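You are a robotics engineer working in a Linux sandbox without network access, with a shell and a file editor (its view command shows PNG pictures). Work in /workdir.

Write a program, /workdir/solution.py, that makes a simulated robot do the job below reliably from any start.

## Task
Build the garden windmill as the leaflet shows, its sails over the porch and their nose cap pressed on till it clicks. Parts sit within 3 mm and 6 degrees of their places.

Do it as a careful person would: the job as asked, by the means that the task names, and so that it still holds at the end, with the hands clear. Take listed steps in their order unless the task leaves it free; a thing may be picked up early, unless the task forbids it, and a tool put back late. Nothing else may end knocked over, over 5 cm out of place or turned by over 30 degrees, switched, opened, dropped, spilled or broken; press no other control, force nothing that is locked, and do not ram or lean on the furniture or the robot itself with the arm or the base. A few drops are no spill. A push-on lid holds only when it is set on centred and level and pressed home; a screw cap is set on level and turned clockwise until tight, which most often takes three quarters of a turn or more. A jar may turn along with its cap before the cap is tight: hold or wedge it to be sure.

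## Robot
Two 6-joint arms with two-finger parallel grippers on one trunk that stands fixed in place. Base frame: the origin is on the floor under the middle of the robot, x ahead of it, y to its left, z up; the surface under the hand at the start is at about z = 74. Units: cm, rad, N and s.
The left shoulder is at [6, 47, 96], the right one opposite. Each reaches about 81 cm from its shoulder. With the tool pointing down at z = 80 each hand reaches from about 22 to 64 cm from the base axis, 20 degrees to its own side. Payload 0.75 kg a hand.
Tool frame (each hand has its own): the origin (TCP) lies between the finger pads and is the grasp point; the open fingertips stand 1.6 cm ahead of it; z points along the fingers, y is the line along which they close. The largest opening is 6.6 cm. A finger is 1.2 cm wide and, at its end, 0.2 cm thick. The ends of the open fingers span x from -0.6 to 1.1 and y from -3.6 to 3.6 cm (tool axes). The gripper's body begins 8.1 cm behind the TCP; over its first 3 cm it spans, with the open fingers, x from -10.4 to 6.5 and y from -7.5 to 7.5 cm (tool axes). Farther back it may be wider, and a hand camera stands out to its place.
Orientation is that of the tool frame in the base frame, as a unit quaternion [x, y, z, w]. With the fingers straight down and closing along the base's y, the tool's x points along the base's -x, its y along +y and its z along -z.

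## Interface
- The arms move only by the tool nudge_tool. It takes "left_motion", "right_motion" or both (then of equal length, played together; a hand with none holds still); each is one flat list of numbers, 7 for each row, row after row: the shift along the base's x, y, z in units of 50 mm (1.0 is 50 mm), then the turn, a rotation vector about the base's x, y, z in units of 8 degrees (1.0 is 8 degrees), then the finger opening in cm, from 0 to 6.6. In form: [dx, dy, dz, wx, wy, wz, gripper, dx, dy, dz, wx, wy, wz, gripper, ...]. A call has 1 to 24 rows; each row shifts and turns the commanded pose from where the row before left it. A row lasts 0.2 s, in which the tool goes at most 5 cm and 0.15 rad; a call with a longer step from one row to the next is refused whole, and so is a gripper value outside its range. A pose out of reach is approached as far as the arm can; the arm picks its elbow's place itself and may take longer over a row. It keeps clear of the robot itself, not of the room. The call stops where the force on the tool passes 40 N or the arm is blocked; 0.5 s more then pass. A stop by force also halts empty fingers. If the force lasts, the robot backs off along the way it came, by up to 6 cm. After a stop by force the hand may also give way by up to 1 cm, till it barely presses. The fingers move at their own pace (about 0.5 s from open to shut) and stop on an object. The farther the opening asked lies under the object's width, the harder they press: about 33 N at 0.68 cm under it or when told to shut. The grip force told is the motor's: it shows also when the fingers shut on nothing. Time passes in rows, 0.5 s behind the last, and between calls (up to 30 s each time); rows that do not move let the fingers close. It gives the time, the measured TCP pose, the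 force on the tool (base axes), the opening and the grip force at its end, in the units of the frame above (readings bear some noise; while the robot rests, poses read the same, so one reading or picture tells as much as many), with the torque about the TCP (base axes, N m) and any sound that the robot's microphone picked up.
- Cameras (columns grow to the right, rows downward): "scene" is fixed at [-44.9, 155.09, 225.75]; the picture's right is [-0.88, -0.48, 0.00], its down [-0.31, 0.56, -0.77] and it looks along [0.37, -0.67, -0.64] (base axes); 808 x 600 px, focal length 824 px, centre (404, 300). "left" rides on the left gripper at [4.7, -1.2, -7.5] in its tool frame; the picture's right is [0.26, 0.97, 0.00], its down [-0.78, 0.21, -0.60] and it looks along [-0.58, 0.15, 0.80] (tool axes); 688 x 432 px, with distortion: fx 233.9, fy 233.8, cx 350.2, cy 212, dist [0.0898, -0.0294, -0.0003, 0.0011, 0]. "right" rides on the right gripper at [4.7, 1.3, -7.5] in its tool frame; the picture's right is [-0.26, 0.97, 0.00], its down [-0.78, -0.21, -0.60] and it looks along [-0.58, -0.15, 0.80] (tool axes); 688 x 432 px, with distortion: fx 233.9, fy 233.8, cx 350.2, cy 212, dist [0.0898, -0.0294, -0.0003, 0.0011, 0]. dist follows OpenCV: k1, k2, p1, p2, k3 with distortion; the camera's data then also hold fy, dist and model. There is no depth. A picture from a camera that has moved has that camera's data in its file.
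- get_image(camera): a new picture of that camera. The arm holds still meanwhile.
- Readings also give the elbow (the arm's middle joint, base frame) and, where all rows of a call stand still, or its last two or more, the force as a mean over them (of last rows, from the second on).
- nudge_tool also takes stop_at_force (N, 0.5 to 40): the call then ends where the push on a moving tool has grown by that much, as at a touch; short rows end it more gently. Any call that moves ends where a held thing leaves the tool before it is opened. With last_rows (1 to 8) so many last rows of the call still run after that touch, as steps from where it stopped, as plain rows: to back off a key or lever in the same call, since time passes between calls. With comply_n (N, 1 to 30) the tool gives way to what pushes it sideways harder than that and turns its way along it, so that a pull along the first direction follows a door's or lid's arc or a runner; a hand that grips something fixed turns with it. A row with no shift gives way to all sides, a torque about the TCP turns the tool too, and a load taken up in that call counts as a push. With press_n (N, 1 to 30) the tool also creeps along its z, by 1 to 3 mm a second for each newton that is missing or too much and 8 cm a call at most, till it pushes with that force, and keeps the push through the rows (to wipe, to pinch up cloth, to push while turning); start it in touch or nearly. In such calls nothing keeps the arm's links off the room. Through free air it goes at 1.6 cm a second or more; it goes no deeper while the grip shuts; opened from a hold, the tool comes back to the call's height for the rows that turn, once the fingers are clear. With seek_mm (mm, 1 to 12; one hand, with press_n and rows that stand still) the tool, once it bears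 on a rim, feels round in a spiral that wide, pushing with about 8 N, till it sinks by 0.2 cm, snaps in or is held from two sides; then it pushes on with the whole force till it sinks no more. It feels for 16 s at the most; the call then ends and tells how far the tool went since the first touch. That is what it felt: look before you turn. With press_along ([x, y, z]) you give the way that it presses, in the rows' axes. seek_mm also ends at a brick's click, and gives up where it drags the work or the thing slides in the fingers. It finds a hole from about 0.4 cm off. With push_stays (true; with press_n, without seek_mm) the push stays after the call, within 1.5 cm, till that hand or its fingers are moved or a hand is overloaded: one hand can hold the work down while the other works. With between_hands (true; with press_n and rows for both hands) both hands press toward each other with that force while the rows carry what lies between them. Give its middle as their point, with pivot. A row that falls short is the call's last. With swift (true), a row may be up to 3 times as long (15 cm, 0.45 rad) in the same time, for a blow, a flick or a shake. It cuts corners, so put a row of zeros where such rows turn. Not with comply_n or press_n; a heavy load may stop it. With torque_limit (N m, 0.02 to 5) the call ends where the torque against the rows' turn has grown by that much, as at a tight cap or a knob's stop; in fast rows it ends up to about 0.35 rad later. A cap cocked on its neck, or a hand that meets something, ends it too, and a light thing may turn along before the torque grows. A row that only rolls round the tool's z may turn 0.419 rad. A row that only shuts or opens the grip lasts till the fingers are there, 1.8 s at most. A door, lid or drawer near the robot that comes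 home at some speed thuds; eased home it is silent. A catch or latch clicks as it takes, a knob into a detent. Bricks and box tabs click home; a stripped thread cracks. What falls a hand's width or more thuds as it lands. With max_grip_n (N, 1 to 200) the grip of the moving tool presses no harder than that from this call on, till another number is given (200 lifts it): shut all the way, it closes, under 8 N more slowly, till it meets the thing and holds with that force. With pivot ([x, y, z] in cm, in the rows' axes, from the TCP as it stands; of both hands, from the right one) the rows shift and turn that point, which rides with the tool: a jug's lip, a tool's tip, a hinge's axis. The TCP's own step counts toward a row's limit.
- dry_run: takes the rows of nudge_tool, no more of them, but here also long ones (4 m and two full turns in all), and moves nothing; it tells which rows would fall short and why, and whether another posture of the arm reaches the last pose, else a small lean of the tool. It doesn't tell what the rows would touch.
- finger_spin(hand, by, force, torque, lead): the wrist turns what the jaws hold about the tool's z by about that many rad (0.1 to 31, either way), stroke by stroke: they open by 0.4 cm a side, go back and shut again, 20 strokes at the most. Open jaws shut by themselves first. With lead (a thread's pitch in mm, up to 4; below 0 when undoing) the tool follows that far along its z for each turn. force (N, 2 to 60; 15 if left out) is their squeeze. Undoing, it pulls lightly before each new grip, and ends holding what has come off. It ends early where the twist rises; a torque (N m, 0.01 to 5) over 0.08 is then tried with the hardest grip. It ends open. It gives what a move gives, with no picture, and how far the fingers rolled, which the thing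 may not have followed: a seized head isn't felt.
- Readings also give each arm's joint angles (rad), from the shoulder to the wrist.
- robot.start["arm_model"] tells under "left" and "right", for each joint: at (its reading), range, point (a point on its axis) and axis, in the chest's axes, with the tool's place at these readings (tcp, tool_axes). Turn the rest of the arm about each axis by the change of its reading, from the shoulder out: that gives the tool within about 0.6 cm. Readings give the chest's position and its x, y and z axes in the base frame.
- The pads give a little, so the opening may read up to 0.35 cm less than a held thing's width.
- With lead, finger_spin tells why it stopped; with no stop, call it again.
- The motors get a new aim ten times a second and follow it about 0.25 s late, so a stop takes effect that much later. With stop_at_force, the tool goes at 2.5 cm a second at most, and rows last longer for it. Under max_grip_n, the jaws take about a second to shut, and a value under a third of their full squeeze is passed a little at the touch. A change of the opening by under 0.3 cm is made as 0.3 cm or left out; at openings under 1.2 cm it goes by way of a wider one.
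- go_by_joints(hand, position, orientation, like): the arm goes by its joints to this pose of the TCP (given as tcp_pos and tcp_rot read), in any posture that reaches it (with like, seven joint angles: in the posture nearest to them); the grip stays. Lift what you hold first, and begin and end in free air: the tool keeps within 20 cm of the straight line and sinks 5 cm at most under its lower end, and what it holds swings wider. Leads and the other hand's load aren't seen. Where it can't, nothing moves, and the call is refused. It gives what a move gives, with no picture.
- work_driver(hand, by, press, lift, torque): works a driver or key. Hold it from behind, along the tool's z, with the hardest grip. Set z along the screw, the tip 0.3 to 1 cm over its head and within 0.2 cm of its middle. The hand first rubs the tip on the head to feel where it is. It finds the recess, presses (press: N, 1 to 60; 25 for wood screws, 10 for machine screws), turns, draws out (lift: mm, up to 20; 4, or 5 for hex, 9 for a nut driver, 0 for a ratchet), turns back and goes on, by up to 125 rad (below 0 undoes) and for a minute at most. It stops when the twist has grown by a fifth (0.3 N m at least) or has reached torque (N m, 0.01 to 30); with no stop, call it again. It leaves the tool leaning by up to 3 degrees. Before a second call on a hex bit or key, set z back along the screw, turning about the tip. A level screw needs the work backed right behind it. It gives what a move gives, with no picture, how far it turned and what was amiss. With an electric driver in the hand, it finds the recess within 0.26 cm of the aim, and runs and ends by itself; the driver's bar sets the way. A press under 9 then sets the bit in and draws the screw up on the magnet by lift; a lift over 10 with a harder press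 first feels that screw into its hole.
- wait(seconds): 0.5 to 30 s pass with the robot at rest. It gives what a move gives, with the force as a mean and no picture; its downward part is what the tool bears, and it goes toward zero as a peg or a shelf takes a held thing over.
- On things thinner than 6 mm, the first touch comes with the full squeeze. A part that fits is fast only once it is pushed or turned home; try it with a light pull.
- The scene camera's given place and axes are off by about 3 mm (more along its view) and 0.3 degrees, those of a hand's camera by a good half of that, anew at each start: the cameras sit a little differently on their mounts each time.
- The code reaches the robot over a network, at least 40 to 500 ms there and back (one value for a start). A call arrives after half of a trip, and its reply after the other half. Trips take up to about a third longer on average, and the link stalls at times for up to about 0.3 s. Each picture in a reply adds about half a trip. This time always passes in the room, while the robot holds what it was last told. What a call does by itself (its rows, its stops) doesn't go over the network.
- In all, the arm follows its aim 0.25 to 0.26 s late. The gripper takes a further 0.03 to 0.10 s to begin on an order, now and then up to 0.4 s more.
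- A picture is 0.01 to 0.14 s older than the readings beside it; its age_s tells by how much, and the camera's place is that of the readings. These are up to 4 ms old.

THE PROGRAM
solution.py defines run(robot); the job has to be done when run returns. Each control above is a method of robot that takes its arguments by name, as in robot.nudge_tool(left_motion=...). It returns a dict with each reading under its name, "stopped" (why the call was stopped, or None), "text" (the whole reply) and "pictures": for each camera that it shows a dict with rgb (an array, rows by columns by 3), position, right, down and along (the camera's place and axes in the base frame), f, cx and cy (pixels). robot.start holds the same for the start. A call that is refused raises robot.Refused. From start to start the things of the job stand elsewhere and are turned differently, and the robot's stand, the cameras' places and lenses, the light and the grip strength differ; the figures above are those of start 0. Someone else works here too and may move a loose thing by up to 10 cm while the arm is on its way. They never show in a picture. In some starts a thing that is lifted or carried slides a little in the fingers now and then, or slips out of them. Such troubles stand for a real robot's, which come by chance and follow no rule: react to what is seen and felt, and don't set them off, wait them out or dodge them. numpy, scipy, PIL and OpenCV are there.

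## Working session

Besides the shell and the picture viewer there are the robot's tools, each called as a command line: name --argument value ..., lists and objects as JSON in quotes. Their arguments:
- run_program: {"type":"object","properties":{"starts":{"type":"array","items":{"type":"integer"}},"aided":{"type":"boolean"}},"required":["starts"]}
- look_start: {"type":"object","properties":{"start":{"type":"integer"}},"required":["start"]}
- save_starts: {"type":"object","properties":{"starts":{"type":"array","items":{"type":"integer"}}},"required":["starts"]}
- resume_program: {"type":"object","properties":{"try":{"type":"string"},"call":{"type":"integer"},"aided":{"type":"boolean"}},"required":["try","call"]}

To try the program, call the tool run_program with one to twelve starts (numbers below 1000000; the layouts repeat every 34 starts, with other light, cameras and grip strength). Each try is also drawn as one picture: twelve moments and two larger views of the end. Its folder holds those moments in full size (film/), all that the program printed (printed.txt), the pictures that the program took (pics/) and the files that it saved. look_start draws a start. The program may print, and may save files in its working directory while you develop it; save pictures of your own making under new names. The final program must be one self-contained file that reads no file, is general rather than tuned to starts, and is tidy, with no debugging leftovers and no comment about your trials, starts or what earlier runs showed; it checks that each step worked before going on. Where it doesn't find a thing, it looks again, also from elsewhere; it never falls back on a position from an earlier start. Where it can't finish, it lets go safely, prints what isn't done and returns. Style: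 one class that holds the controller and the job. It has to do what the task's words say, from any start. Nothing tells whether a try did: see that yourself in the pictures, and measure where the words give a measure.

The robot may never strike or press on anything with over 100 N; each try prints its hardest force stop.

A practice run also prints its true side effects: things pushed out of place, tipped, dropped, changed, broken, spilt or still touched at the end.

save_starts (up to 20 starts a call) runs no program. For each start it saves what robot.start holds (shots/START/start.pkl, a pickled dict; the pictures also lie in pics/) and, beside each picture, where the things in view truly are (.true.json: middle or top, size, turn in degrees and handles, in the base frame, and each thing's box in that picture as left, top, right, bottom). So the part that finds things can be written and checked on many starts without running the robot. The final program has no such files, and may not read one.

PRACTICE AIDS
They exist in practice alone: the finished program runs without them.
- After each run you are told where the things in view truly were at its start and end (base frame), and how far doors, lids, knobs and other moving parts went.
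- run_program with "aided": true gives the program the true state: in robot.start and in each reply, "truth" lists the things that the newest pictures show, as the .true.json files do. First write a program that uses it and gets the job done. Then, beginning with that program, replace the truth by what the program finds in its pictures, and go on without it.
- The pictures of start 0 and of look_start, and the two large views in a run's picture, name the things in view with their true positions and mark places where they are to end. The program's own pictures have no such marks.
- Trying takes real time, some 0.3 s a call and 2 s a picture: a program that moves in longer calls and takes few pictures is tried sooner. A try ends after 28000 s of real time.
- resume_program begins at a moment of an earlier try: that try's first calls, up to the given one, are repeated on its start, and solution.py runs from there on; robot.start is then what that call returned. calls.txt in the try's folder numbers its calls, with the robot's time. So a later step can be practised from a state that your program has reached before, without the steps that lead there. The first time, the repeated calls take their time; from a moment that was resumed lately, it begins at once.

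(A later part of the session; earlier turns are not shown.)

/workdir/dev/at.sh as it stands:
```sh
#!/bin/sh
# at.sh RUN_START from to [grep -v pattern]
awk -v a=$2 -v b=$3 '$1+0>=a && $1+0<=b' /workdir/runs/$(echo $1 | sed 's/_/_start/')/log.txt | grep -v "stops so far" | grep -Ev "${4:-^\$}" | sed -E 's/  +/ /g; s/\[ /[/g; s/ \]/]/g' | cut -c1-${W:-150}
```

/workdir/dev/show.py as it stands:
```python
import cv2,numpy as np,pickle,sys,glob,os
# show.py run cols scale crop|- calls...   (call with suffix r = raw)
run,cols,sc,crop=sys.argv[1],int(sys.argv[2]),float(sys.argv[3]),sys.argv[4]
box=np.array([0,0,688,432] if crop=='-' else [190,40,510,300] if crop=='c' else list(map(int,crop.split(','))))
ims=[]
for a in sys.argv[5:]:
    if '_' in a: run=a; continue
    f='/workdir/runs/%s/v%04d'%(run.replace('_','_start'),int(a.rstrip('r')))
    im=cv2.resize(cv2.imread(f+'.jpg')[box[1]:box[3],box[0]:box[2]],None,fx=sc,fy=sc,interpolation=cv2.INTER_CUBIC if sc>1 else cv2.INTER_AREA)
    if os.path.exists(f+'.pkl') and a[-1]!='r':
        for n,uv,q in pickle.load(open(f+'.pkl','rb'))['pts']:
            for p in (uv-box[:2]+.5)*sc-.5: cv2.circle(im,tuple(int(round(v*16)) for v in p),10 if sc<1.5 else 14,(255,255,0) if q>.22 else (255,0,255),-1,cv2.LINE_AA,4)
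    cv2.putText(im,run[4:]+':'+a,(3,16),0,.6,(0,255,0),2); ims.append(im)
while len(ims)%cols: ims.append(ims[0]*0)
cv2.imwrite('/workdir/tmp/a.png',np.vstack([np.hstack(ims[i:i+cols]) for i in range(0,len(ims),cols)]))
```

```bash
cd /workdir && sed -n 1,300p src/h_job.py
```

```text
    # ------------------------------------------------------------ finding parts

    def survey(self):
        """Pictures of the whole table from both hands; after the first time, from other places."""
        views = []
        for x, y, heading, pitch in OUTLOOKS + self.random.uniform((-5, 0, -25, -8), (0, 4, 25, 0)) * bool(self.parts or self.failures):
            for hand, side in zip(HANDS, (1, -1)):
                tools = upright(x, side * y, np.array([106, 115]), side * heading * DEG) @ spin(Y, np.pi - pitch * DEG)
                postures = solve_joints(inv(SHOULDERS[hand]) @ tools)
                usable = (joint_room(postures) > 0) & (self.clearance(hand, postures, hand_balls(WIDEST), self.obstacles()) > 2)
                if usable.any():
                    self.travel(hand, postures[usable.argmax()])
                    views.append(self.snap(hand))
        return views

    def take_stock(self):
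        views = self.survey()
        self.anchor_cameras(views)
        for name in SEARCH_ORDER:
            found = self.discover(views, name, self.on_table)
            if name != "leaflet" and (not found or found.merit < SURE):
                self.unsure.append(name)
        self.learn_from(views, [name for name in self.parts if name != "leaflet"])
        for name in self.parts.keys() & LOOKALIKES:
            self.face_right_way(views, name)
        self.unsure = [name for name in self.unsure if name not in self.parts or not self.search_near(name)]

    def search_near(self, name):
        """Looks for a part afresh round the place where it should be; one that was aloft may lie on other things."""
        x, y, z = place_of(self.pose_of(name))
        views = [self.snap(hand) for hand in self.go_around(np.array([x, y, max(z - 5, TABLE)]))]
        return self.discover(views, name, lambda points: self.on_table(points) & (length(points[..., :2] - (x, y)) < 25),
                             self.aloft(name))

    def nearer_hand(self, point):
        """The hand nearer to a point, after the other one has made room."""
        hand = HANDS[int(point[Y] < 0)]
        self.park(OTHER[hand])
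        return hand

    def go_around(self, point, axis=UP, distance=28):
        """Yields a hand whose camera looks at a place nearly along an axis, each time from another side and turned anew."""
        hand = self.nearer_hand(point)
        postures = self.viewpoints(hand, point, distance)
        cameras = self.camera(hand, postures)
        sights = unit(place_of(cameras) - point)
        merits = np.abs(sights @ axis) * (sights[:, Z] > 0.4)
        for _ in range(min(3, len(postures))):
            best = merits.argmax()
            self.travel(hand, postures[best])
            yield hand
            turned, aside = length(cameras[:, :3, X] - cameras[best, :3, X]), length(sights - sights[best])
            merits = np.min([merits, 0.6 * turned, 0.5 + 0.7 * aside], axis=0)

    def make_out_front(self, name):
        """Looks at the ends of a nearly symmetric part till it is clear which way it faces."""
        pose, views = self.pose_of(name), []
        for hand in self.go_around(apply(pose, [MODELS[name].middle])[0], pose[:3, Y], 15 + MODELS[name].radius):
            view = self.look(hand, **self.upset_of(name))
            if name in view.found:
                views.append(view)
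                self.face_right_way(views, name)
                if not self.reversible[name]:
                    return
        self.reversible[name] = False
        if not views:
            self.unsure.append(name)

    def review(self, name):
        """Looks at a part from several sides; gives whether it is still there, and notes if it has risen from its seat."""
        point, eyes, score = apply(self.pose_of(name), [MODELS[name].middle])[0], [], 0
        hand, loose = self.nearer_hand(point), name in FITTINGS + ["deck"] and self.mounted(name)
        while len(eyes) < 3 and abs(score) < 2 and (posture := self.vantage(hand, point, [name], eyes)) is not None:
            self.travel(hand, posture)
            view = self.look(hand, **self.upset_of(name), **({name: (JOLT, np.eye(4))} if loose else {}))
            eyes.append(place_of(view.pose))
            score += 1 if name in view.found else -1
        self.trace("review", name, score)
        if loose and score > 0 and not self.sits(name, SEATS[name]):
            self.parts[name].seat = None
        self.reviewed = name if score > 0 else None
        return score > 0

    def find(self, name):
        """Looks for a part where it should be, then round that place, then all over the table."""
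        if name in self.parts:
            dropped = self.aloft(name) and not self.parts[name].on
            if not dropped and self.review(name):
                return
            base = self.chain(name)[-1]
            name = base if base != name and not self.review(base) else name
            self.unsure += [other for other in self.pile(name)[1:] if not self.parts[other].seat]
            if self.search_near(name):
                return
        if not self.discover(self.survey(), name, self.on_table):
            raise RuntimeError(f"the {name} is nowhere to be seen")

    # ------------------------------------------------------------ handling parts

    def holds(self, hand):
        """Whether the jaws still have their part where they took it, and not by a thinner end."""
        arm = self.arms[hand]
        return arm.load and arm.width > 0.9 * arm.gauge - 0.05

    def check_load(self, hand, **upsets):
        """Sees how the part lies in the fingers now, also through the other hand's camera if that stands by.

        Gives the parts that were seen well. A hand's own camera sees a flat part edge on, which tells little.
        """
        arm, seen = self.arms[hand], set()
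        if not self.holds(hand):
            raise RuntimeError(f"the {arm.load} has left the hand")
        self.loosen(arm.load, (0.01, 0.003, 0.01, 0.003 / arm.grip.width, 0.005, 0.001), inv(self.hold(hand)) @ PAD)
        for eye in (OTHER[hand], hand):
            if eye == hand and arm.grip.width < 0.6:
                seen |= set(self.look(eye, **upsets).found) - {arm.load}
            elif not self.arms[eye].parked:
                seen |= set(self.look(eye, **upsets, **{arm.load: (SLIP, inv(self.hold(hand)) @ PAD)}).found)
        return seen

    def base_tips(self, hand, seat):
        """Looks at the held part and its seat; gives whether the base has tipped, or may have."""
        hinged = {} if seat.hinge is None else {seat.on: (TIP, seat.hinge)}
        seen = self.check_load(hand, **hinged)
        return any(base not in seen or length(self.off_seat(base, SEATS[base])[3:5]) > 0.04 for base in hinged)

    def reach_for(self, name, hand, grip):
        """Brings the open jaws round a part, looking at it on the way."""
        arm, upsets, lag = self.arms[hand], self.upset_of(name), np.zeros(3)
        self.travel(hand, self.posture(hand, drawn_back(self.pose_of(name) @ grip.pose, UP, STAND_OFF)))
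        for base, (spread, axes) in upsets.items():
            self.loosen(base, np.multiply(spread, 0.1), axes)
        if not {self.reviewed, *self.look(hand, **upsets).found} & set(self.chain(name)):
            raise RuntimeError(f"the {name} is not where it was")
        arm.grip, self.reviewed = grip, None
        self.set_jaws(hand, grip.opening)
        self.glide(hand, drawn_back(self.pose_of(name) @ grip.pose, UP, 1.0))
        for allowed in (0.3, 0.5):
            due = self.pose_of(name) @ grip.pose
            self.edge_to(hand, self.posture(hand, shifted(due, np.clip(0.6 * lag, -0.4, 0.4))))
            lag = place_of((due - self.tool(hand)) @ PAD)
            self.look(hand)
            self.trace("at grip", untwist(inv(self.pose_of(name) @ grip.pose @ PAD) @ self.tool(hand) @ PAD))
            if length(place_of((self.pose_of(name) @ grip.pose - self.tool(hand)) @ PAD)) < allowed:
                return
        raise RuntimeError(f"the jaws did not get round the {name}")

    def relax(self, hand):
        """Takes the strain off an arm where it stands."""
        self.arms[hand].push[:] = 0
        self.set_aim(hand, self.aims(hand, self.arms[hand].joints, 0))

    def shut(self, name, hand):
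        """Shuts the jaws and checks by their opening that they have met the part."""
        arm = self.arms[hand]
        self.set_jaws(hand, 0)
        if not -0.35 < arm.width - arm.grip.width < 0.2 + 3 * abs(arm.grip.skew):
            raise RuntimeError(f"the jaws missed the {name}")
        arm.gauge = min(arm.width, arm.grip.width)

    def take(self, name, hand, grip):
        """Grips a part, which the jaws centre and square up between them."""
        arm, part = self.arms[hand], self.parts[name]
        self.reach_for(name, hand, grip)
        arm.origin, arm.tries = spot_at(part.pose), 3
        if part.seat:
            arm.origin = changed(part.seat, pose=inv(self.pose_of(part.on)) @ part.pose)
        self.shut(name, hand)
        base = part.on
        self.pass_to(name, hand)
        if base in FIXTURES + SAILS:
            self.loosen(base, (0.1, 0.1, 0.005, 0.001, 0.001, 0.015))
        if grip.skew:
            part.pose = part.pose @ spin(Z, grip.skew - np.copysign(cocking(grip, arm.width), grip.skew))
            self.loosen(name, JOLT)
            return self.check_load(hand)
        pad = grip.pose @ PAD
        self.loosen(name, (0.03, 0.2, 0.03, 0.05, 0.01, 0.05), pad)
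        motion = np.zeros((6, len(self.doubt)))
        motion[:, self.slots[name]] = adjoint(inv(pad))
        motion[:, self.slots[hand, "mount"]] = adjoint(inv(part.pose @ pad))
        self.pin(motion, untwist(inv(PAD) @ self.hold(hand) @ pad), (9, 0.04, 9, 0.005 + 0.03 / grip.width, 9, 0.008))

    def over_seat(self, hand, seat, offset):
        """The tool's pose that holds its part so far off a seat, in the axes of its entry."""
        return shifted(self.seat_pose(seat), self.entry(seat)[:3, :3] @ offset) @ inv(self.hold(hand))

    def watch(self, hand, seat):
        """Brings the other hand's camera to a new place from which it sees the held part meet its seat."""
        name, eye = self.arms[hand].load, OTHER[hand]
        posture = self.vantage(eye, place_of(self.entry(seat)), [name, seat.on or name],
                               [] if self.arms[eye].parked else [place_of(self.camera(eye))],
                               place_of(self.seat_pose(seat) - self.pose_of(name)))
        if posture is not None:
            self.travel(eye, posture)
            seen = self.check_load(hand)
            if seat.on and not seen & set(self.pile(self.chain(seat.on)[-1])):
                self.unsure.append(seat.on)
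                raise RuntimeError(f"the {seat.on} is not where it was")

    def hover(self, hand, seat, spot, trim):
        """Holds the part still at a spot off the seat, and learns by how much the aim has to be trimmed for that.

        Gives whether the base has stayed at rest.
        """
        name = self.arms[hand].load
        for _ in range(4):
            if spot[Z] > seat.rim:
                self.poise(hand, self.over_seat(hand, seat, spot + trim), 0.5 * self.entry(seat)[:3, Z])
            else:
                self.edge_to(hand, self.posture(hand, self.over_seat(hand, seat, spot + trim)))
            trim -= 0.5 * np.clip(self.off_seat(name, seat)[:3] - spot, -0.3, 0.3) * (spot[Z] > seat.rim)
            if self.base_tips(hand, seat):
                self.trace("tips", self.off_seat(name, seat))
                return False
            off = self.off_seat(name, seat)
            self.trace("hover", spot, off, trim)
            if (np.abs(off - np.r_[spot, 0, 0, 0]) < np.add(seat.play, (0.03, 0.03, 0.13, 0.02, 0.02, 0.01))).all():
                break
        return True

    def lower(self, hand, seat, spot, trim):
        """Feels toward the seat in short steps, which press only lightly, till the part stops or its base gives way."""
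        name, start, stalls, gives = self.arms[hand].load, self.entry(seat), 0, False
        off = self.off_seat(name, seat)
        while stalls < 2 and off[Z] > seat.short + 0.04 and not gives:
            aside = spot[:2] + np.clip(off[:2] - spot[:2], -0.25, 0.25) * (off[Z] < min(seat.rim, 1.2) - 0.25)
            depth = max(off[Z] - (0.25 if seat.yields else 0.35), seat.short - 0.1) - 0.15 * stalls
            self.edge_to(hand, self.posture(hand, self.over_seat(hand, seat, np.r_[aside, depth] + trim)))
            if seat.yields and self.off_seat(name, seat)[Z] < seat.rim - 0.1:
                self.allow_lean(seat)
                gives = self.base_tips(hand, seat) or place_of(inv(start) @ self.entry(seat))[Z] < -0.25
            before, off = off, self.off_seat(name, seat)
            stalls = stalls + 1 if before[Z] - off[Z] < 0.1 else 0
            self.trace("lower", off, place_of(inv(start) @ self.entry(seat)))
        if not seat.yields:
            self.check_load(hand)

    def hold_serves(self, hand, seat):
        """Whether the hand can take its part into a seat as it lies in the fingers now."""
        arm = self.arms[hand]
        posture = self.joints_for(hand, self.over_seat(hand, seat, np.zeros(3))[None])
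        return joint_room(posture) > -0.08 and self.clearance(hand, posture, hand_balls(arm.width), self.obstacles([arm.load]), True) > -0.3

    def insert(self, hand, seat):
        """Offers the held part to its seat, each time where the opening most likely is, till it is in."""
        name, trim = self.arms[hand].load, np.zeros(3)
        height = min(self.off_seat(name, seat)[Z] + 0.3, seat.rim + 0.25)
        guesses = self.random.normal(size=(500, 2)) * self.random.choice([0.05, 0.1, 0.16], (500, 1))
        guesses[0] = 0
        weights = np.ones(len(guesses))
        for attempt in range(14):
            if seat.on and attempt in (2, 6, 10):
                if height > seat.rim:
                    self.glide(hand, self.over_seat(hand, seat, np.r_[0.25 * seat.start[:2], seat.rim + 1]))
                self.watch(hand, seat)
            if seat is not self.arms[hand].origin and not self.hold_serves(hand, seat):
                raise RuntimeError(f"the {name} has slid too far in the fingers")
            spot = np.r_[guesses[(fits_in(guesses[:, None] - guesses, 0.03) @ weights).argmax() * (attempt > 2)], height]
            clear = self.hover(hand, seat, spot, trim)
            if clear:
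                self.lower(hand, seat, spot, trim)
            off = self.off_seat(name, seat)
            if off[Z] < seat.enough:
                return
            weights *= 1 - 0.8 * fits_in(guesses - off[:2], 0.02)
            height = min(off[Z] + 0.4, seat.rim + (0.25 if clear else 1))
            self.settle()
            self.edge_to(hand, self.posture(hand, self.over_seat(hand, seat, np.r_[off[:2], height] + trim)), True)
        self.mistrust_arms()
        self.unsure.append(seat.on or name)
        raise RuntimeError(f"the {name} does not go in")

    def squeeze(self, hand, give):
        """Pushes the hands toward each other along the shaft, ever harder, till the nose clicks or they have closed in by `give`."""
        other, along = OTHER[hand], -self.entry(SEATS["nose"])[:3, Z]
        homes, trims = {side: self.tool(side) for side in HANDS}, dict.fromkeys(HANDS, 0)
        force, felt, rise = 0.0, 0.0, 2.0
        for turn in range(60):
            gone = {side: place_of(self.tool(side) - homes[side]) for side in HANDS}
            sunk = (gone[hand] - gone[other]) @ along
            self.trace("press", force, sunk, gone[hand] @ self.pose_of("roof")[:3, :3], gone[other] @ self.pose_of("roof")[:3, :3], felt)
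            if self.snapped or turn > 35 or felt > 34 or sunk > give:
                rise = -6.0
            if rise < 0 and force == 0:
                break
            steady = max(length(gone[other]), length(gone[hand] - sunk * along)) < 0.3
            force, aims = max(0.0, force + rise * (steady or rise < 0)), {}
            for side, sign in ((hand, 1), (other, -1)):
                self.arms[side].push[:3] = sign * force * along
                due = self.posture(side, shifted(homes[side], along * sunk * (sign > 0)))
                miss = due - self.arms[side].joints
                trims[side] += 0.5 * (miss - np.clip(miss, -0.002, 0.002))
                aims[side] = [self.aims(side, due, 0) + trims[side]]
            reply = self.drive(**aims)
            felt = max(length(reply[f"{side}_wrist_force"]) for side in HANDS)

    def point_at_nose(self, hand):
        """Leaves the nose on its pin and brings the shut fingertips up to its dome."""
```

```bash
cd /workdir && sed -n 301,580p src/h_job.py
```

```text
        arm, seat = self.arms[hand], SEATS["nose"]
        grip, out = arm.grip, self.entry(seat)[:3, Z]
        self.let_go(hand, out)
        self.seat("nose", changed(seat, pose=seat.pose @ move(z=0.15), play=(0.05, 0.05, 0.1, 0.04, 0.04, 0.02)))
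        self.allow_lean(seat)
        self.look(hand)
        arm.grip = grip
        self.set_jaws(hand, 0)
        tool = self.tool(hand)
        tips = tool @ PAD @ move(np.clip(-3 * out @ tool[:3, X], -0.45, 0.45), 0, 0.3)
        tool = shifted(tool, place_of(self.pose_of("nose") @ move(z=MODELS["nose"].high[Z]) - tips))
        self.glide(hand, shifted(tool, 0.7 * out))
        self.edge_to(hand, self.posture(hand, tool))
        self.trace("dome", untwist(inv(tool) @ self.tool(hand)), self.off_seat("nose", seat))

    def press_home(self, hand):
        """Presses the nose on till it clicks, while the other hand holds the cap against it.

        If it slides in the jaws before it clicks, the fingertips push it the rest of the way.
        """
        other, plan = OTHER[hand], self.backing(self.pose_of("roof"), self.obstacles())[HANDS.index(hand)]
        if not plan:
            raise RuntimeError("no hand can hold the cap")
        self.reach_for("roof", other, plan.grip)
        self.shut("roof", other)
        self.squeeze(hand, 0.5)
        if not self.snapped:
            self.point_at_nose(hand)
            self.squeeze(hand, 1.0)
        self.let_go(other, UP)

    def let_go(self, hand, out):
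        """Opens the jaws and draws them back, as nearly by this direction as the arm's reach allows."""
        arm = self.arms[hand]
        if arm.load:
            self.pass_to(arm.load, None)
        self.relax(hand)
        self.set_jaws(hand, arm.grip.opening)
        arm.grip, tool = None, self.tool(hand)
        self.back_off(hand, [drawn_back(tool, way, share * STAND_OFF) for share in (1, 0.5) for way in (out, UP)])
        self.open_wide(hand)

    def confirm(self, hand, name, seat):
        """Sees whether a part that has been let go sits in its seat."""
        self.settle()
        self.enter(name, self.seat_pose(seat), np.add(seat.play, (0.07, 0.07, 0.12, 0.02, 0.02, 0.02)), seat.on, seat.lead)
        seen = [other for eye in (hand, OTHER[hand]) if not self.arms[eye].parked
                for other in self.look(eye, **{name: (JOLT, seat.lead)} if eye == hand else {}).found]
        self.trace("left", name, name in seen, self.off_seat(name, seat))
        if seat.hinge is not None and seat.on not in seen:
            self.unsure.insert(0, seat.on)
        if not (name in seen and self.sits(name, seat) or self.review(name) and self.sits(name, seat)):
            raise RuntimeError(f"the {name} does not sit right")
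        self.parts[name].seat = seat if seat.on else None

    def sits(self, name, seat):
        """Whether a part lies in its seat. A railing must not lean in its slot; the sails share the shaft's play."""
        off, slack = self.off_seat(name, seat), 2 if name in SAILS else 1
        if seat is SEATS["nose"]:
            return self.snapped
        if seat.hinge is not None and abs(off[Y] - off[3] * MODELS[name].high[Z]) > 0.18:
            return False
        turn = off[3:5] if name == "finial" else off[3:]
        return not seat.on or length(off[:3] * (0.5, 0.5, 1)) < 0.25 * slack and length(turn) < 5 * DEG * slack

    def deliver(self, hand, seat):
        """Takes the held part into a seat and leaves it there."""
        name = self.arms[hand].load
        if not self.entered(name, seat):
            out = self.entry(SEATS[name])[:3, Z] if self.entered(name, SEATS[name]) else UP
            self.back_off(hand, [shifted(self.tool(hand), share * LIFT * out) for share in (1, 0.5)], 0.7)
            self.park(OTHER[hand])
            self.check_load(hand)
            self.trace("held", self.arms[hand].width, untwist(inv(PAD) @ self.hold(hand) @ self.arms[hand].grip.pose @ PAD))
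            self.travel(hand, self.posture(hand, self.over_seat(hand, seat, seat.start)), 2.5)
            if not {name, seat.on or name} <= self.check_load(hand) or seat.on == "shaft":
                self.watch(hand, seat)
            self.glide(hand, self.over_seat(hand, seat, np.r_[0.25 * seat.start[:2], seat.rim + 1]))
        self.insert(hand, seat)
        self.arms[hand].tries = 0
        if seat is SEATS["nose"] and not self.snapped:
            self.press_home(hand)
        self.let_go(hand, self.entry(seat)[:3, Z])
        self.confirm(hand, name, seat)

    def carry(self, name, stations):
        """Takes a part on the first leg of a way through these stations; gives whether there is such a way."""
        for skew in np.array([0] if stations[0].seats[0].on else [0, 12, -12, 22, -22, 32, -32]) * DEG:
            plan = self.choose(self.source(name, skew), *stations)
            if plan:
                grip, seat = plan.grip, stations[0].seats[plan.end]
                self.trace("plan", name, "to", seat.on, "skew", skew, plan.hand, plan.cost, grip.width, grip.pose[Z, X])
                if skew:
                    grip = Bag(pose=spin(Z, skew) @ grip.pose, width=grip.width, skew=skew, opening=WIDEST)
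                self.park(OTHER[plan.hand])
                if not self.entered(name, seat):
                    self.relabel(name, MODELS[name].likes[plan.start])
                self.unsure.append(name)
                self.take(name, plan.hand, grip)
                self.deliver(plan.hand, seat)
                self.unsure.remove(name)
                return True
        return False

    def set_aside(self, name, way):
        """Takes a part, and first what lies on it, off the foot's way; best to where it is within easy reach later."""
        for top in self.pile(name)[::-1]:
            goal, spots = self.prospect(top, way[-1], 0.5), self.free_spots(top, way)
            spots.obstacles += goal.mill
            if not (self.carry(top, [spots, goal]) or self.carry(top, [spots, spots, goal])
                    or self.carry(top, [self.free_spots(top, way)])):
                raise RuntimeError(f"no hand can take the {top} away")

    def advance(self, name):
        """Takes a part to its seat or, where no grip allows that, to a place from which one does."""
        for top in self.pile(name)[1:]:
            if not self.parts[top].seat:
                self.set_aside(top, [self.pose_of("foot")])
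        if name == "nose":  # it pushes the sails home before it
            self.settle()
        goal = self.goal(name, [SEATS[name]])
        for side, plan in enumerate(self.backing(self.pose_of("roof"), self.obstacles()) if name == "nose" else ()):
            goal.table[side] += plan.cost if plan else np.inf
        if not any(self.carry(name, [self.free_spots(name) for _ in range(relays)] + [goal]) for relays in range(3)):
            raise RuntimeError(f"no hand can take the {name} to its place")
        if name in RAILINGS and all(map(self.mounted, RAILINGS)):  # one may have jumped when the deck rocked
            self.shaken = self.shaken or RAILINGS

    def slide_foot(self, there):
        """Drags the foot by its peg toward a stance, as far as one grip allows. It is too heavy to lift."""
        way = drag_way(stance_of(self.pose_of("foot")), there)
        station = self.station("foot", standing(way))
        while True:
            counts = np.isfinite(station.table).cumprod(1).sum(1)
            costs = np.where(np.isfinite(station.table), station.table, 0).max(1) - counts
            side, number = divmod(costs.argmin(), costs.shape[1])
            if counts[side, number] < 2:
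                raise RuntimeError("no hand can slide the foot")
            if all(self.has_room(station, side, k, number) for k in range(counts[side, number])):
                break
        hand, grip = HANDS[side], station.thing.grips[number]
        self.park(OTHER[hand])
        self.unsure.append("foot")
        self.reach_for("foot", hand, grip)
        self.shut("foot", hand)
        self.trace("slide", way[0], there, counts[side, number], hand, grip.pose[Z, X])
        for step, tool in zip(np.diff(way, axis=0), station.tools[1:counts[side, number], number]):
            self.arms[hand].push[[0, 1, 5]] = DRAG * unit(step * SCRAPE) * SCRAPE
            held = inv(self.tool(hand)) @ self.pose_of("foot")
            self.glide(hand, tool, 1.2)
            self.relax(hand)
            self.enter("foot", standing(stance_of(self.tool(hand) @ held)), np.multiply(NUDGE, 0.4))
            if "foot" not in self.look(hand, **self.upset_of("foot")).found:
                raise RuntimeError("the foot has not followed the hand")
            slip = untwist(inv(self.pose_of("foot") @ grip.pose @ PAD) @ self.tool(hand) @ PAD)
            self.trace("slid", step, step[:2] @ tool[:2, :2], stance_of(self.pose_of("foot")), slip, self.arms[hand].width)
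            if length(slip * (1, 1, 1, 3, 3, 3)) > 0.65:
                break
        self.let_go(hand, UP)
        self.unsure.remove("foot")

    def true_up(self):
        """Moves the cap back over the foot's middle, from where the pushing has left it in the play of the joints."""
        plan = min(filter(None, self.backing(self.pose_of("roof"), self.obstacles())), key=lambda plan: plan.cost, default=None)
        if not plan:
            return
        hand, eye = plan.hand, OTHER[plan.hand]
        self.park(eye)
        self.reach_for("roof", hand, plan.grip)
        self.shut("roof", hand)
        posture = self.vantage(eye, place_of(self.pose_of("small")), ["foot", "floor", "red"])
        if posture is not None:
            self.travel(eye, posture)
        for _ in range(4):
            self.settle()
            seen = {name for side in HANDS for name in self.look(side).found}
            foot = self.pose_of("foot")
            cap, hub = inv(foot) @ self.pose_of("floor"), place_of(inv(self.pose_of("floor")) @ self.pose_of("red"))
            lean = upright(*place_of(cap)[:2], 0, yaw_of(cap) + np.clip(-hub[X] / hub[Y], -0.7 * DEG, 0.7 * DEG))
            self.trace("lean", place_of(cap), hub, yaw_of(cap) / DEG)
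            if length(apply(lean, [0 * hub, hub]) - [0 * hub, hub]).max() < 0.1 or not seen & {"floor", *SAILS}:
                break
            self.edge_to(hand, self.posture(hand, foot @ inv(foot @ lean) @ self.tool(hand)), True)
        self.let_go(hand, UP)

    def place_foot(self):
        """Slides the foot to where the hands can reach all seats, after clearing its way."""
        for slack in (1.2, 1.2, 0.6, 0.3):
            site = self.site()
            self.trace("site", stance_of(self.pose_of("foot")), site.legs, site.blockers, site.cost)
            if not site.legs:
                break
            for name in sorted(site.blockers, key=lambda name: len(self.pile(name))):
                self.set_aside(name, site.way[::3])
            for leg in np.repeat(site.legs, 10, axis=0):
                if length(stance_change(stance_of(self.pose_of("foot")), leg) * SCRAPE) > slack:
                    self.slide_foot(leg)
        self.sited = True

    # ------------------------------------------------------------ the whole job

    def free_hands(self):
        """Puts back what the hands hold and takes them away from whatever they touch."""
        for hand, arm in sorted(self.arms.items(), key=lambda item: bool(item[1].load)):
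            if self.holds(hand) and arm.tries:
                arm.tries -= 1
                self.deliver(hand, arm.origin)
            elif arm.grip:
                self.let_go(hand, -self.tool(hand)[:3, Z])

    def inspect(self, names=STEPS):
        """Looks these parts of the mill over from both sides, and marks each for a closer look that isn't seen well."""
        names, fits, self.shaken = [name for name in names if self.mounted(name) and name != "shaft"], [], []
        for hand in HANDS:
            self.park(OTHER[hand])
            posture = self.vantage(hand, place_of(self.seat_pose(SEATS["deck"])), set(names) & set(FITTINGS))
            if posture is not None:
                self.travel(hand, posture)
                fits += [(name, fit) for name, fit in self.look(hand).fits.items() if fit]
        seen = {name for name, fit in fits if fit.found}
        seen -= {name for name, fit in fits if name in RAILINGS and len(fit.weights) > 50 and fit.quality < 0.33}
        self.trace("unseen", [name for name in names if name not in seen])
        self.unsure += [name for name in names if name not in seen]

    def steps_left(self):
        """What is still to be mounted, in the leaflet's order; of the railings, the farthest from the rack come first."""
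        left = [name for name in STEPS if not self.mounted(name)]
        if left and left[0] in RAILINGS:
            rack = place_of(self.pose_of("rack"))
            left.sort(key=lambda name: -length(place_of(self.seat_pose(SEATS[name])) - rack) if name in RAILINGS else 0)
        return left

    def build(self):
        """Works through the steps; after trouble it frees the hands, finds the parts again and goes on."""
        step, checks = "survey", []
        while self.failures.count(step) < PATIENCE:
            try:
                self.free_hands()
                if self.table is None:
                    self.take_stock()
                elif self.unsure:
                    self.find(self.unsure[0])
                    self.unsure.pop(0)
                elif any(self.reversible.values()):
                    self.make_out_front(max(self.reversible, key=self.reversible.get))
                elif not self.sited:
                    step = "foot"
                    self.place_foot()
                elif self.shaken:
                    self.inspect(self.shaken)
                elif self.snapped and not self.mounted("nose"):
                    self.seat("nose", SEATS["nose"])
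                elif self.steps_left():
                    step, checks = self.steps_left()[0], [self.true_up, self.inspect]
                    self.advance(step)
                elif checks:
                    checks.pop(0)()
                else:
                    break
            except Exception as trouble:
                print(f"Trouble with the {step}: {trouble}.")
                self.failures.append(step)
        self.leave()

    def leave(self):
        """Lets go, takes the hands clear and tells how far the job has got."""
        for _ in range(6):
            try:
                self.free_hands()
                for hand in HANDS:
                    self.park(hand)
                break
            except Exception as trouble:
                print(f"Trouble in taking the hands clear: {trouble}.")
        left = [name for name in STEPS if not self.mounted(name) or name in self.unsure]
        print(f"Not done: {', '.join(left)}." if left else "The windmill is built and its nose cap has clicked.")


def run(robot):
    Windmill(robot).build()
```

```bash
cd /workdir && cat src/f_motion.py; cat dev/debug.py; cat dev/full.py
```

```text
    # ------------------------------------------------------------ moving

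    def note(self, reply):
        """Takes in the readings of a reply; the TCP's place refines the rounded joint angles."""
        for hand, arm in self.arms.items():
            joints = np.delete(reply[f"{hand}_joint angles"], 2) * JOINT_SIGNS[hand]
            tcp = place_of(joint_frames(joints)[-1])
            rest = reply[f"{hand}_tcp_pos"] - place_of(SHOULDERS[hand]) - tcp
            self.set_joints(hand, joints + np.linalg.pinv(joint_motion(joints, move(*tcp))[:3]) @ rest)
            arm.width = reply[f"{hand}_grip_width"]
        if "thud" in reply["text"]:
            self.shaken = STEPS
        self.snapped |= self.mounted("red") and any(sound in reply["text"] for sound in ("snap", "click"))
        return reply

    def aims(self, hand, joints, ways):
        arm = self.arms[hand]
        return aims_for(joints, ways, arm.push + (0, 0, self.parts[arm.load].model.weight if arm.load else 0, 0, 0, 0))

    def check_move(self, hands, reply):
        """Raises if a move was cut short, or if something holds a hand back that isn't meant to push."""
        if reply["stopped"] or any("out of reach" in key for key in reply):
            for arm in self.arms.values():
                arm.aim, arm.in_step = arm.joints, False
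            raise RuntimeError(f"the move was cut short ({reply['stopped'] or 'out of reach'})")
        for hand in hands:
            arm = self.arms[hand]
            due = np.clip(arm.joints, *(arm.joints + arm.aim - self.aims(hand, arm.joints, way) for way in (1, -1)))
            if length(place_of(self.tool(hand, due) - self.tool(hand))) > 1.5 and not arm.push.any():
                arm.in_step = False
                raise RuntimeError(f"the {hand} hand has met something")
        return reply

    def drive(self, **aims):
        """Sends the aims of one arm's joints, or of both arms', as rows."""
        tracks = {hand: np.vstack([self.arms[hand].aim, rows]) for hand, rows in aims.items()}
        cuts = np.ceil(np.max([strides(track, 4.5, 0.14) for track in tracks.values()], axis=0) + 1e-9)
        times = np.cumsum(np.r_[0, np.repeat(1 / cuts, cuts.astype(int))])
        for first in range(0, len(times) - 1, 24):
            orders = {}
            for hand, track in tracks.items():
                track = resample(track, np.arange(len(track)), times[first:first + 25])
                shifts, turns = tool_steps(track)
                self.arms[hand].aim = track[-1]
                rows = np.c_[shifts / 5, turns / (8 * DEG), np.full(len(shifts), self.arms[hand].opening)]
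                orders[f"{hand}_motion"] = rows.ravel().tolist()
            reply = self.check_move(aims, self.note(self.robot.nudge_tool(**orders)))
        return reply

    def set_aim(self, hand, aim):
        """Sets the aims of the joints exactly, or by rows where the robot declines that."""
        pose, arm = SHOULDERS[hand] @ joint_frames(aim)[-1], self.arms[hand]
        try:
            reply = self.note(self.robot.go_by_joints(
                hand=hand, position=place_of(pose).tolist(), orientation=Rotation.from_matrix(pose[:3, :3]).as_quat().tolist(),
                like=np.insert(aim * JOINT_SIGNS[hand], 2, 0).tolist()))
        except self.robot.Refused as why:
            self.trace("refused", why)
            return self.drive(**{hand: [aim]})
        arm.aim, arm.in_step = aim, True
        return self.check_move([hand], reply)

    def set_jaws(self, hand, opening):
        arm = self.arms[hand]
        if opening != arm.opening or opening > arm.width + 0.5:
            arm.opening = opening
            self.drive(**{hand: [arm.aim]})

    def posture(self, hand, tool):
        joints = self.joints_for(hand, tool)
        if np.min(joint_room(joints)) < -0.1:
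            raise RuntimeError("a pose is out of reach")
        return joints

    def follow(self, hand, postures, pace):
        """Goes through these postures at so many cm a row, starting and ending gently."""
        arm = self.arms[hand]
        if not arm.in_step:
            self.set_aim(hand, self.aims(hand, arm.joints, 0))
        track = np.vstack([arm.joints, postures])
        marks = np.cumsum(np.r_[0, strides(track, pace, 0.13) + 1e-9])
        speeds = np.ones(int(marks[-1]) + 2)
        speeds[[0, -1]] = 0.5
        track = resample(track, marks, np.cumsum(np.r_[0, speeds]) * marks[-1] / speeds.sum())
        ways = np.clip(np.diff(track, axis=0) / 0.0005, -1, 1)
        arm.parked = False
        return self.drive(**{hand: self.aims(hand, track, np.vstack([0.8 * ways[0], ways]))})

    def glide(self, hand, tool, pace=1.0):
        """Takes the tool straight to this pose."""
        start = self.tool(hand) @ PAD
        way = start @ twist(np.linspace(0, untwist(inv(start) @ tool @ PAD), 13)[1:]) @ inv(PAD)
        return self.follow(hand, self.posture(hand, way), pace)

    def back_off(self, hand, ends, pace=1.0):
        """Takes the tool straight to the first of these poses that is within reach, if any."""
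        usable = joint_room(self.joints_for(hand, np.array(ends))) > -0.09
        if usable.any():
            self.glide(hand, ends[usable.argmax()], pace)

    def edge_to(self, hand, joints, straight=False):
        """A short, exact move. To go straight after a turn of direction, it first takes up the friction."""
        start = self.arms[hand].joints
        ways = np.clip((joints - start) / 0.001, -1, 1)
        if straight:
            self.set_aim(hand, self.aims(hand, start, 0.7 * ways))
        return self.set_aim(hand, self.aims(hand, joints, ways))

    def poise(self, hand, tool, back):
        """Brings the tool exactly to a pose in free air, every joint coming from the side that `back` lies on."""
        goal = self.posture(hand, tool)
        away = self.posture(hand, shifted(tool, back)) - goal
        self.edge_to(hand, goal + np.copysign(np.maximum(np.abs(away), RUN_UP), away))
        self.edge_to(hand, goal)


# ---- dev harness
import pickle, time, os, traceback
np.set_printoptions(precision=2, suppress=True, linewidth=220)
class Counted:
    def __init__(s, r, n=0): s.r, s.n, s.start, s.Refused, s.last = r, n, r.start, r.Refused, r.start
    truth = (); watch = ()
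    def __getattr__(s, k):
        def f(**kw):
            s.n += 1
            out = getattr(s.r, k)(**kw)
            if k != 'get_image': s.last = out
            elif 'truth' in out: s.truth = out['truth']
            for l in out['text'].split('\n'):
                if k != 'get_image' and not l.startswith(('time', 'left_', 'right_', 'chest', 'left joints', 'right joints', 'stops so far')): log('NOTE', l[:160])
            return out
        return f
LOG = open('log.txt', 'w'); R = None
def log(*a):
    print(R.n if R else 0, *[('%.2f' % x if isinstance(x, float) else x) for x in a], file=LOG, flush=True)
Windmill.trace = lambda s, *a: (a[0] != 'cand' or R.n > 40) and log(*a)
_look, _snap = Windmill.look, Windmill.snap
def look(w, hand, *a, **k):
    v = _look(w, hand, *a, **k); v.pose = w.camera(hand)
    pts = [(n, visible_edges(v, w.scene_of(v, n)).pixels.astype(np.float32), f.quality) for n, f in v.fits.items() if f]
    pickle.dump(dict(pts=pts, pose=v.pose, f=v.f, centre=v.centre, light=v.light, hand=hand, arm=Bag(**{**vars(w.arms[hand]),'view':None}), free=cv2.imencode('.png', v.free)[1],
                     parts={n: w.pose_of(n) for n in w.parts}), open('v%04d.pkl' % R.n, 'wb'))
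    log('  look', hand, ' '.join('%s:%d' % (n[:3] + n[8:], f.quality * 100) for n, f in v.fits.items() if f))
    for n in R.watch:
        if n in w.parts and R.truth:
            m = w.parts[n].model; c = apply(w.pose_of(n), [(m.low + m.high) / 2])[0]; t = min(R.truth, key=lambda t: length(t['centre'] - c))
            if length(t['centre'] - c) < 2.5: log('    true', t['name'][-8:], t['centre'], t['yaw'], t['tilt'], t['foot_top_z'], 'err', c - t['centre'])
    return v
def snap(w, hand):
    v = _snap(w, hand); cv2.imwrite('v%04d.jpg' % R.n, v.rgb[..., ::-1], [cv2.IMWRITE_JPEG_QUALITY, 95, cv2.IMWRITE_JPEG_SAMPLING_FACTOR, cv2.IMWRITE_JPEG_SAMPLING_FACTOR_444]); return v
Windmill.look, Windmill.snap = look, snap
_edge = Windmill.edge_to; EDGE = open('edge.txt', 'w')
def edge(w, hand, joints, *a):
    arm = w.arms[hand]; start, before = arm.joints.copy(), arm.aim.copy(); out = _edge(w, hand, joints, *a)
    print(R.n, hand, (arm.load or 'none').split()[0], traceback.extract_stack()[-2].name, *['%.5f' % x for x in np.r_[start, joints, arm.joints, before, arm.aim, R.last[hand + '_wrist_force'], R.last[hand + '_moment']]], file=EDGE, flush=True); return out
Windmill.edge_to = edge
_drive = Windmill.drive; PUSH = open('push.txt', 'w')
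def drive(w, **aims):
    try: return _drive(w, **aims)
    finally:
        for h in aims:
            a = w.arms[h]
            if a.push.any(): print(R.n, h, *['%.4f' % x for x in np.r_[a.joints, np.array(aims[h])[-1], a.push, R.last[h + '_wrist_force'], R.last[h + '_moment']]], file=PUSH, flush=True)
Windmill.drive = drive
def save(w, tag):
    d = {k: v for k, v in vars(w).items() if k != 'robot' and not callable(v)}
    d['parts'] = {n: Bag(**{**vars(p), 'model': None, 'seat': p.seat and next((('SEATS', k) for k in SEATS if SEATS[k] is p.seat), 'HOLDERS')}) for n, p in w.parts.items()}
    pickle.dump((R.n, d), open('state%04d.pkl' % R.n, 'wb')); log('=====', tag, 'cpu', round(time.process_time()))
def begin(robot, resume=None):
    global R
    R = Counted(robot)
    if not resume or 'arm_model' in robot.start and robot.start.get('time', 1) == 0: return Windmill(R)
    if isinstance(resume, list):
        def miss(f):
            arms = pickle.load(open(f, 'rb'))[1]['arms']
            if 'left_tcp_pos' in robot.start: return sum(length(place_of(SHOULDERS[h] @ joint_frames(arms[h].joints)[-1]) - robot.start[h + '_tcp_pos']) for h in HANDS)
            return sum(length(place_of(SHOULDERS[h] @ joint_frames(arms[h].joints)[-1] @ arms[h].told_mount) - p['position']) for h, p in robot.start['pictures'].items() if h in HANDS)
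        resume = min(['/workdir/runs/%s_start%s/state%04d.pkl' % (*r.split('_')[:2], int(r.split('_')[2])) for r in resume], key=miss)
    R.which = int(resume.split('_start')[1].split('/')[0])
    w = Windmill.__new__(Windmill); R.n, d = pickle.load(open(resume, 'rb')); vars(w).update(d); w.robot = R
    w.failures = getattr(w, 'failures', [])
    for a in w.arms.values(): a.push = np.resize(a.push, 6)
    for n, p in w.parts.items():
        if hasattr(p, 'seated'): p.seat = 'SEATS' if p.seated else 'HOLDERS' if p.on in FIXTURES else None; del p.seated
        p.model, p.seat = MODELS[n], p.seat and (SEATS[p.seat[1]] if isinstance(p.seat, tuple) else globals()[p.seat][n])
    return w

_advance = Windmill.advance
def advance(w, n): save(w, n); return _advance(w, n)
Windmill.advance = advance
_place = Windmill.place_foot
def place(w): save(w, 'site'); return _place(w)
Windmill.place_foot = place
import builtins
def print(*a, **k):
    if 'file' not in k: log('TROUBLE' if 'Trouble' in a[0] else 'NOTE', *a, [f.name for f in traceback.extract_tb(__import__('sys').exc_info()[2])][2:])
    if 'file' in k or 'Trouble' not in a[0]: builtins.print(*a, **k)
def run(robot):
    w = begin(robot)
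    try: w.build()
    except Exception as e: log('FAIL', e, traceback.format_exc()[-900:])
    save(w, 'end')
```

```bash
cd /workdir && W=190 dev/at.sh 054_197 1150 1245 "press" | head -120; grep -n "finial" runs/054_start197/log.txt | head -30 | cut -c1-170
```

```text
1151 look left rac:45 foo:39 rai4:52 med:32 dec:55 lar:60 sma:30 rai2:51 rai5:45 rai3:36 cre:55
1151 review railing 4 2
1154 look right rai4:40 red:49 cre:50 sha:87 roo:45 flo:71 dec:41 sma:45 med:39 rai2:37 fin:4 nos:71
1156 look right rac:48 foo:41 cre:53 red:47 dec:38 roo:56 flo:60 lar:62 med:65 sma:34 rai7:90 rai8:64 rai5:50 fin:1 nos:55
1156 review roof 2
1158 look right blo:71 foo:41 cre:69 red:62 dec:34 med:35 lar:50 sma:38 roo:38 rai7:44 rai6:41 rai8:53 nos:74 rai3:36 rai2:70 rai1:54
1160 upset foot 0.30 [0.13 0. -0. 0. -0. -0.02] 6.89
1160 look right rac:35 rai4:54 foo:52 cre:63 red:64 dec:47 roo:36 flo:54 med:49 sma:51 lar:61 nos:80 rai8:56 rai7:44 rai1:51 rai3:50
1160 review nose 2
1163 look right rac:39 fin:8 dec:31 roo:44 flo:42 cre:68 sha:71 sma:42 med:57 lar:55 red:62 rai6:52 rai7:52 rai5:47 rai2:36
1165 look right rac:69 rai4:36 fin:6 roo:56 dec:44 red:58 flo:76 sma:64 med:54 lar:65 rai5:51 rai6:66 cre:43
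1165 review finial -2
1169 look right rai4:55 foo:29 cre:60 dec:56 lar:38 med:44 rai2:55 red:75 rai1:55 sma:56 por:58 rai3:35 rai7:43 rai8:39 flo:61
1173 look right rac:73 rai4:34 foo:39 red:55 dec:55 cre:61 roo:58 lar:54 flo:76 med:37 sma:46 rai7:58 rai6:50 fin:1 rai8:55 rai1:48 rai5:24
1173 review foot 2
1180 cand red [47.42 14.22 74.] 173.08 0.08 0.00 1.00
1180 cand red [47.54 14.28 74.] -170.25 0.08 0.00 1.00
1180 cand red [52.58 12.29 74.] 167.43 0.10 0.00 1.00
1180 cand red [52.66 12.5 74.] 172.46 0.10 0.00 1.00
1180 cand red [53.95 14.34 74.] 168.48 0.10 0.00 1.00
1180 cand red [48.66 14.53 74.] 172.80 0.05 0.00 1.00
1180 cand red [51.07 14.42 74.] 169.74 0.06 0.00 1.00
1180 cand red [50.26 13.82 74.69] 160.38 0.03 0.00 0.00
1180 cand red [46.28 14.48 74.69] 20.69 0.04 0.00 0.00
1180 cand red [53.68 13.47 74.69] 64.82 0.05 0.00 0.00
1180 cand red [46.54 14.08 74.69] 29.78 0.03 0.00 0.00
1180 cand red [52.15 11.33 74.69] 65.17 0.05 0.00 0.00
1180 cand red [53.95 12.84 74.69] 134.55 0.03 0.00 0.00
1180 cand red [52.02 16.31 74.69] -48.22 0.03 0.00 0.00
1202 TROUBLE Trouble with the finial: the finial is nowhere to be seen. []
1204 TROUBLE Trouble with the finial: the right hand has met something. ['review', 'travel', 'follow', 'drive', 'drive', 'check_move']
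1207 look right rac:54 rai4:38 foo:37 fin:4 cre:70 roo:60 red:56 flo:70 dec:34 sma:32 med:29 lar:43 nos:62 rai5:42 rai6:77
1209 look right rac:40 fin:4 cre:65 dec:29 sha:82 roo:52 flo:54 red:64 sma:45 med:61 lar:70 nos:78 rai2:42 rai6:47 rai5:33 rai7:47 rai1:42
1209 review finial -2
1212 look right rac:53 foo:36 cre:69 dec:61 lar:43 med:46 rai8:59 sma:62 roo:34 rai1:62 rai7:54 red:57 flo:55 rai5:38 rai6:54 por:54 rai3:45 rai2:52
1214 look right rai4:45 foo:37 cre:45 red:68 dec:65 lar:50 med:52 rai1:58 flo:57 rai8:55 rai2:68 por:50 rai6:11 rai7:64 rai3:48 nos:76
1214 review foot 2
1221 cand red [34.84 4.74 81.69] 36.26 0.0509184 0.16 0.99
1221 cand red [34.89 4.77 81.18] -2.52 0.058917645 0.19 0.99
1221 cand red [34.93 4.76 81.19] -17.75 0.0627766 0.17 0.98
1221 cand red [35.49 4.46 81.44] -45.64 0.020208174 0.14 0.88
1221 cand red [34.64 4.77 81.83] 35.40 0.03877594 0.20 0.98
1221 cand red [34.84 4.72 81.16] -11.24 0.05503723 0.20 0.99
1221 cand red [34.94 4.9 81.09] -5.81 0.072158396 0.15 0.98
1221 cand red [35.11 4.63 81.39] -7.87 0.04363878 0.11 0.99
1221 cand red [34.94 4.85 81.39] -7.18 0.057138145 0.18 0.98
1221 cand red [34.72 4.94 81.14] -19.94 0.06209783 0.22 0.97
1221 cand red [34.8 4.79 81.17] -25.16 0.060874376 0.20 0.98
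1221 cand red [35.14 4.68 81.23] -11.78 0.058927115 0.18 0.99
1241 TROUBLE Trouble with the finial: the finial is nowhere to be seen. []
1244 look right fin:6 cre:67 red:62 roo:56 flo:71 nos:55
754:1083 ===== finial cpu 173
755:1083 plan finial to roof skew 0.00 right 0.32 1.40 0.34
769:1111 left finial True [-0.07 -0.   -0.03  0.02  0.    0.  ]
788:1146 unseen ['railing 4', 'roof', 'nose', 'finial']
802:1165 review finial -2
820:1202 TROUBLE Trouble with the finial: the finial is nowhere to be seen. []
821:1204 TROUBLE Trouble with the finial: the right hand has met something. ['review', 'travel', 'follow', 'drive', 'drive', 'check_move']
824:1209 review finial -2
840:1241 TROUBLE Trouble with the finial: the finial is nowhere to be seen. []
843:1247 review finial -2
861:1279 TROUBLE Trouble with the finial: the finial is nowhere to be seen. []
864:1284 review finial -2
882:1321 TROUBLE Trouble with the finial: the finial is nowhere to be seen. []
885:1327 review finial -2
892:1357 TROUBLE Trouble with the finial: the finial is nowhere to be seen. []
895:1362 review finial -2
913:1398 TROUBLE Trouble with the finial: the finial is nowhere to be seen. []
916:1403 review finial -2
931:1441 TROUBLE Trouble with the finial: the finial is nowhere to be seen. []
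934:1447 review finial -2
949:1479 TROUBLE Trouble with the finial: the finial is nowhere to be seen. []
952:1485 review finial -2
964:1519 TROUBLE Trouble with the finial: the finial is nowhere to be seen. []
967:1524 review finial -2
987:1559 TROUBLE Trouble with the finial: the finial is nowhere to be seen. []
990:1565 review finial -2
1008:1604 TROUBLE Trouble with the finial: the finial is nowhere to be seen. []
1009:1606 NOTE Not done: railing 4, finial. []
```

```bash
cd /workdir; W=210 dev/at.sh 054_197 1083 1150 "press"; python dev/show.py 054_197 3 0.9 - 1111 1154 1156 1163 1165 1209
```

```text
1083 look left red:61 dec:31 roo:55 flo:52 cre:57 med:43 sma:43 lar:66 rai3:50 rai8:45 rai7:53 rai4:70
1083 left nose True [0. 0.02 0.05 0. 0.01 0.01]
1083 ===== finial cpu 173
1083 plan finial to roof skew 0.00 right 0.32 1.40 0.34
1087 look right blo:67 fin:57
1091 look right fin:37
1091 at grip [0.07 0.15 -0.05 -0. 0. -0.01]
1094 look right fin:39
1094 held 1.25 [-0.09 -0. 0.07 0.01 -0. 0.]
1098 look right red:53 dec:23 roo:61 cre:60 foo:26 rac:46 med:25 lar:46 rai2:46 rai4:54 rai3:57 rai7:68 fin:43
1102 look right red:55 dec:23 roo:57 cre:64 foo:23 rac:41 lar:57 rai2:49 rai4:48 rai3:70 rai7:76 fin:41
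1102 hover [0. 0. 1.35] [-0.02 0.01 1.2 -0. 0. -0.] [-0.01 0.01 0.08]
1103 lower [-0.06 0.03 0.78 -0. 0. 0.] [-0. 0. 0.]
1104 lower [-0.06 0.03 0.36 -0. 0. 0.] [-0. 0. 0.]
1105 lower [-0.04 0.03 0.13 -0. 0. -0.] [-0. 0. 0.]
1106 look right red:57 roo:56 dec:24 cre:64 foo:16 rac:42 rai2:50 rai4:60 rai3:63 rai7:84 fin:40
1111 look right cre:56 red:51 dec:22 roo:51 foo:17 rac:46 rai2:41 rai4:53 rai3:61 rai6:50 rai7:57 rai8:54 fin:69
1111 left finial True [-0.07 -0. -0.03 0.02 0. 0.]
1116 look left red:67 roo:56 dec:35 flo:46 cre:60 sma:58 med:47 lar:61 fin:53 rai3:48 rai8:51 rai7:61 rai4:70
1119 look left red:64 roo:34 dec:39 flo:50 cre:48 med:52 sma:51 lar:64 fin:49 rai3:49 rai8:55 rai7:52 rai4:63
1119 at grip [0.07 0.01 0.11 -0. 0. 0.]
1122 look left red:68 roo:37 dec:39 flo:54 med:51 sma:44 cre:55 lar:60 fin:47 rai3:48 rai8:51 rai7:53 rai4:60
1123 look right red:55 cre:60 dec:54 foo:35 lar:55 med:34 roo:45 sma:44 flo:54 rac:21 rai1:51 rai8:53 rai2:59 rai7:54 nos:76 por:16 rai3:47 rai4:39
1123 lean [-0.1 0.24 20.19] [0.03 -5.85 2.54] 1.17
1126 look left red:68 roo:30 dec:37 flo:39 sma:47 med:52 cre:46 lar:72 fin:47 rai3:48 rai8:52 rai7:52 rai4:65
1127 look right red:50 cre:57 dec:54 foo:35 lar:52 med:33 roo:47 sma:48 flo:46 rac:19 rai1:51 rai8:50 rai2:62 rai7:51 nos:75 por:19 rai3:50 rai4:40
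1127 lean [-0.01 0.19 20.19] [0.04 -5.84 2.55] -0.15
1130 look left red:68 roo:28 dec:35 flo:35 sma:38 med:48 cre:55 lar:74 fin:53 rai3:49 rai8:55 rai7:51 rai4:55
1131 look right red:53 cre:57 dec:55 foo:34 lar:57 med:36 roo:42 sma:63 flo:48 rac:26 rai1:51 rai8:49 rai2:60 rai7:52 nos:75 por:18 rai3:48 rai4:38
1131 lean [0.03 0.12 20.2] [0.02 -5.87 2.56] -0.26
1134 look left red:68 roo:29 dec:36 flo:33 sma:40 med:47 cre:52 lar:69 fin:49 rai3:49 rai8:49 rai7:52 rai4:68
1135 look right red:52 cre:59 dec:54 foo:34 lar:58 med:38 roo:44 sma:57 flo:48 rac:31 rai1:51 rai8:50 rai2:59 rai7:53 nos:77 por:17 rai3:47 rai4:39
1135 lean [0.03 0.1 20.2] [0.02 -5.87 2.55] -0.36
1140 NOTE heard: thud
1143 look left cre:63 foo:39 dec:54 lar:59 med:41 sma:51 rac:51 roo:14 rai5:50 rai4:4 rai6:62 flo:61 rai7:51 rai3:67 rai2:51
1146 look right dec:45 cre:89 foo:33 lar:59 med:54 red:51 sma:71 rai8:53 rai1:51 rai4:26 rai7:53 rai3:49 rai2:47 rai6:38 por:25
1146 unseen ['railing 4', 'roof', 'nose', 'finial']
1149 upset railing 4 1 [0.01 -0.02 0.03 0.14 0. -0.] 22.68
1149 look left rac:66 foo:39 rai4:49 dec:52 lar:45 med:51 sma:53 rai3:64 rai5:51 rai1:30 rai7:34 flo:70 rai6:58 rai2:17
```

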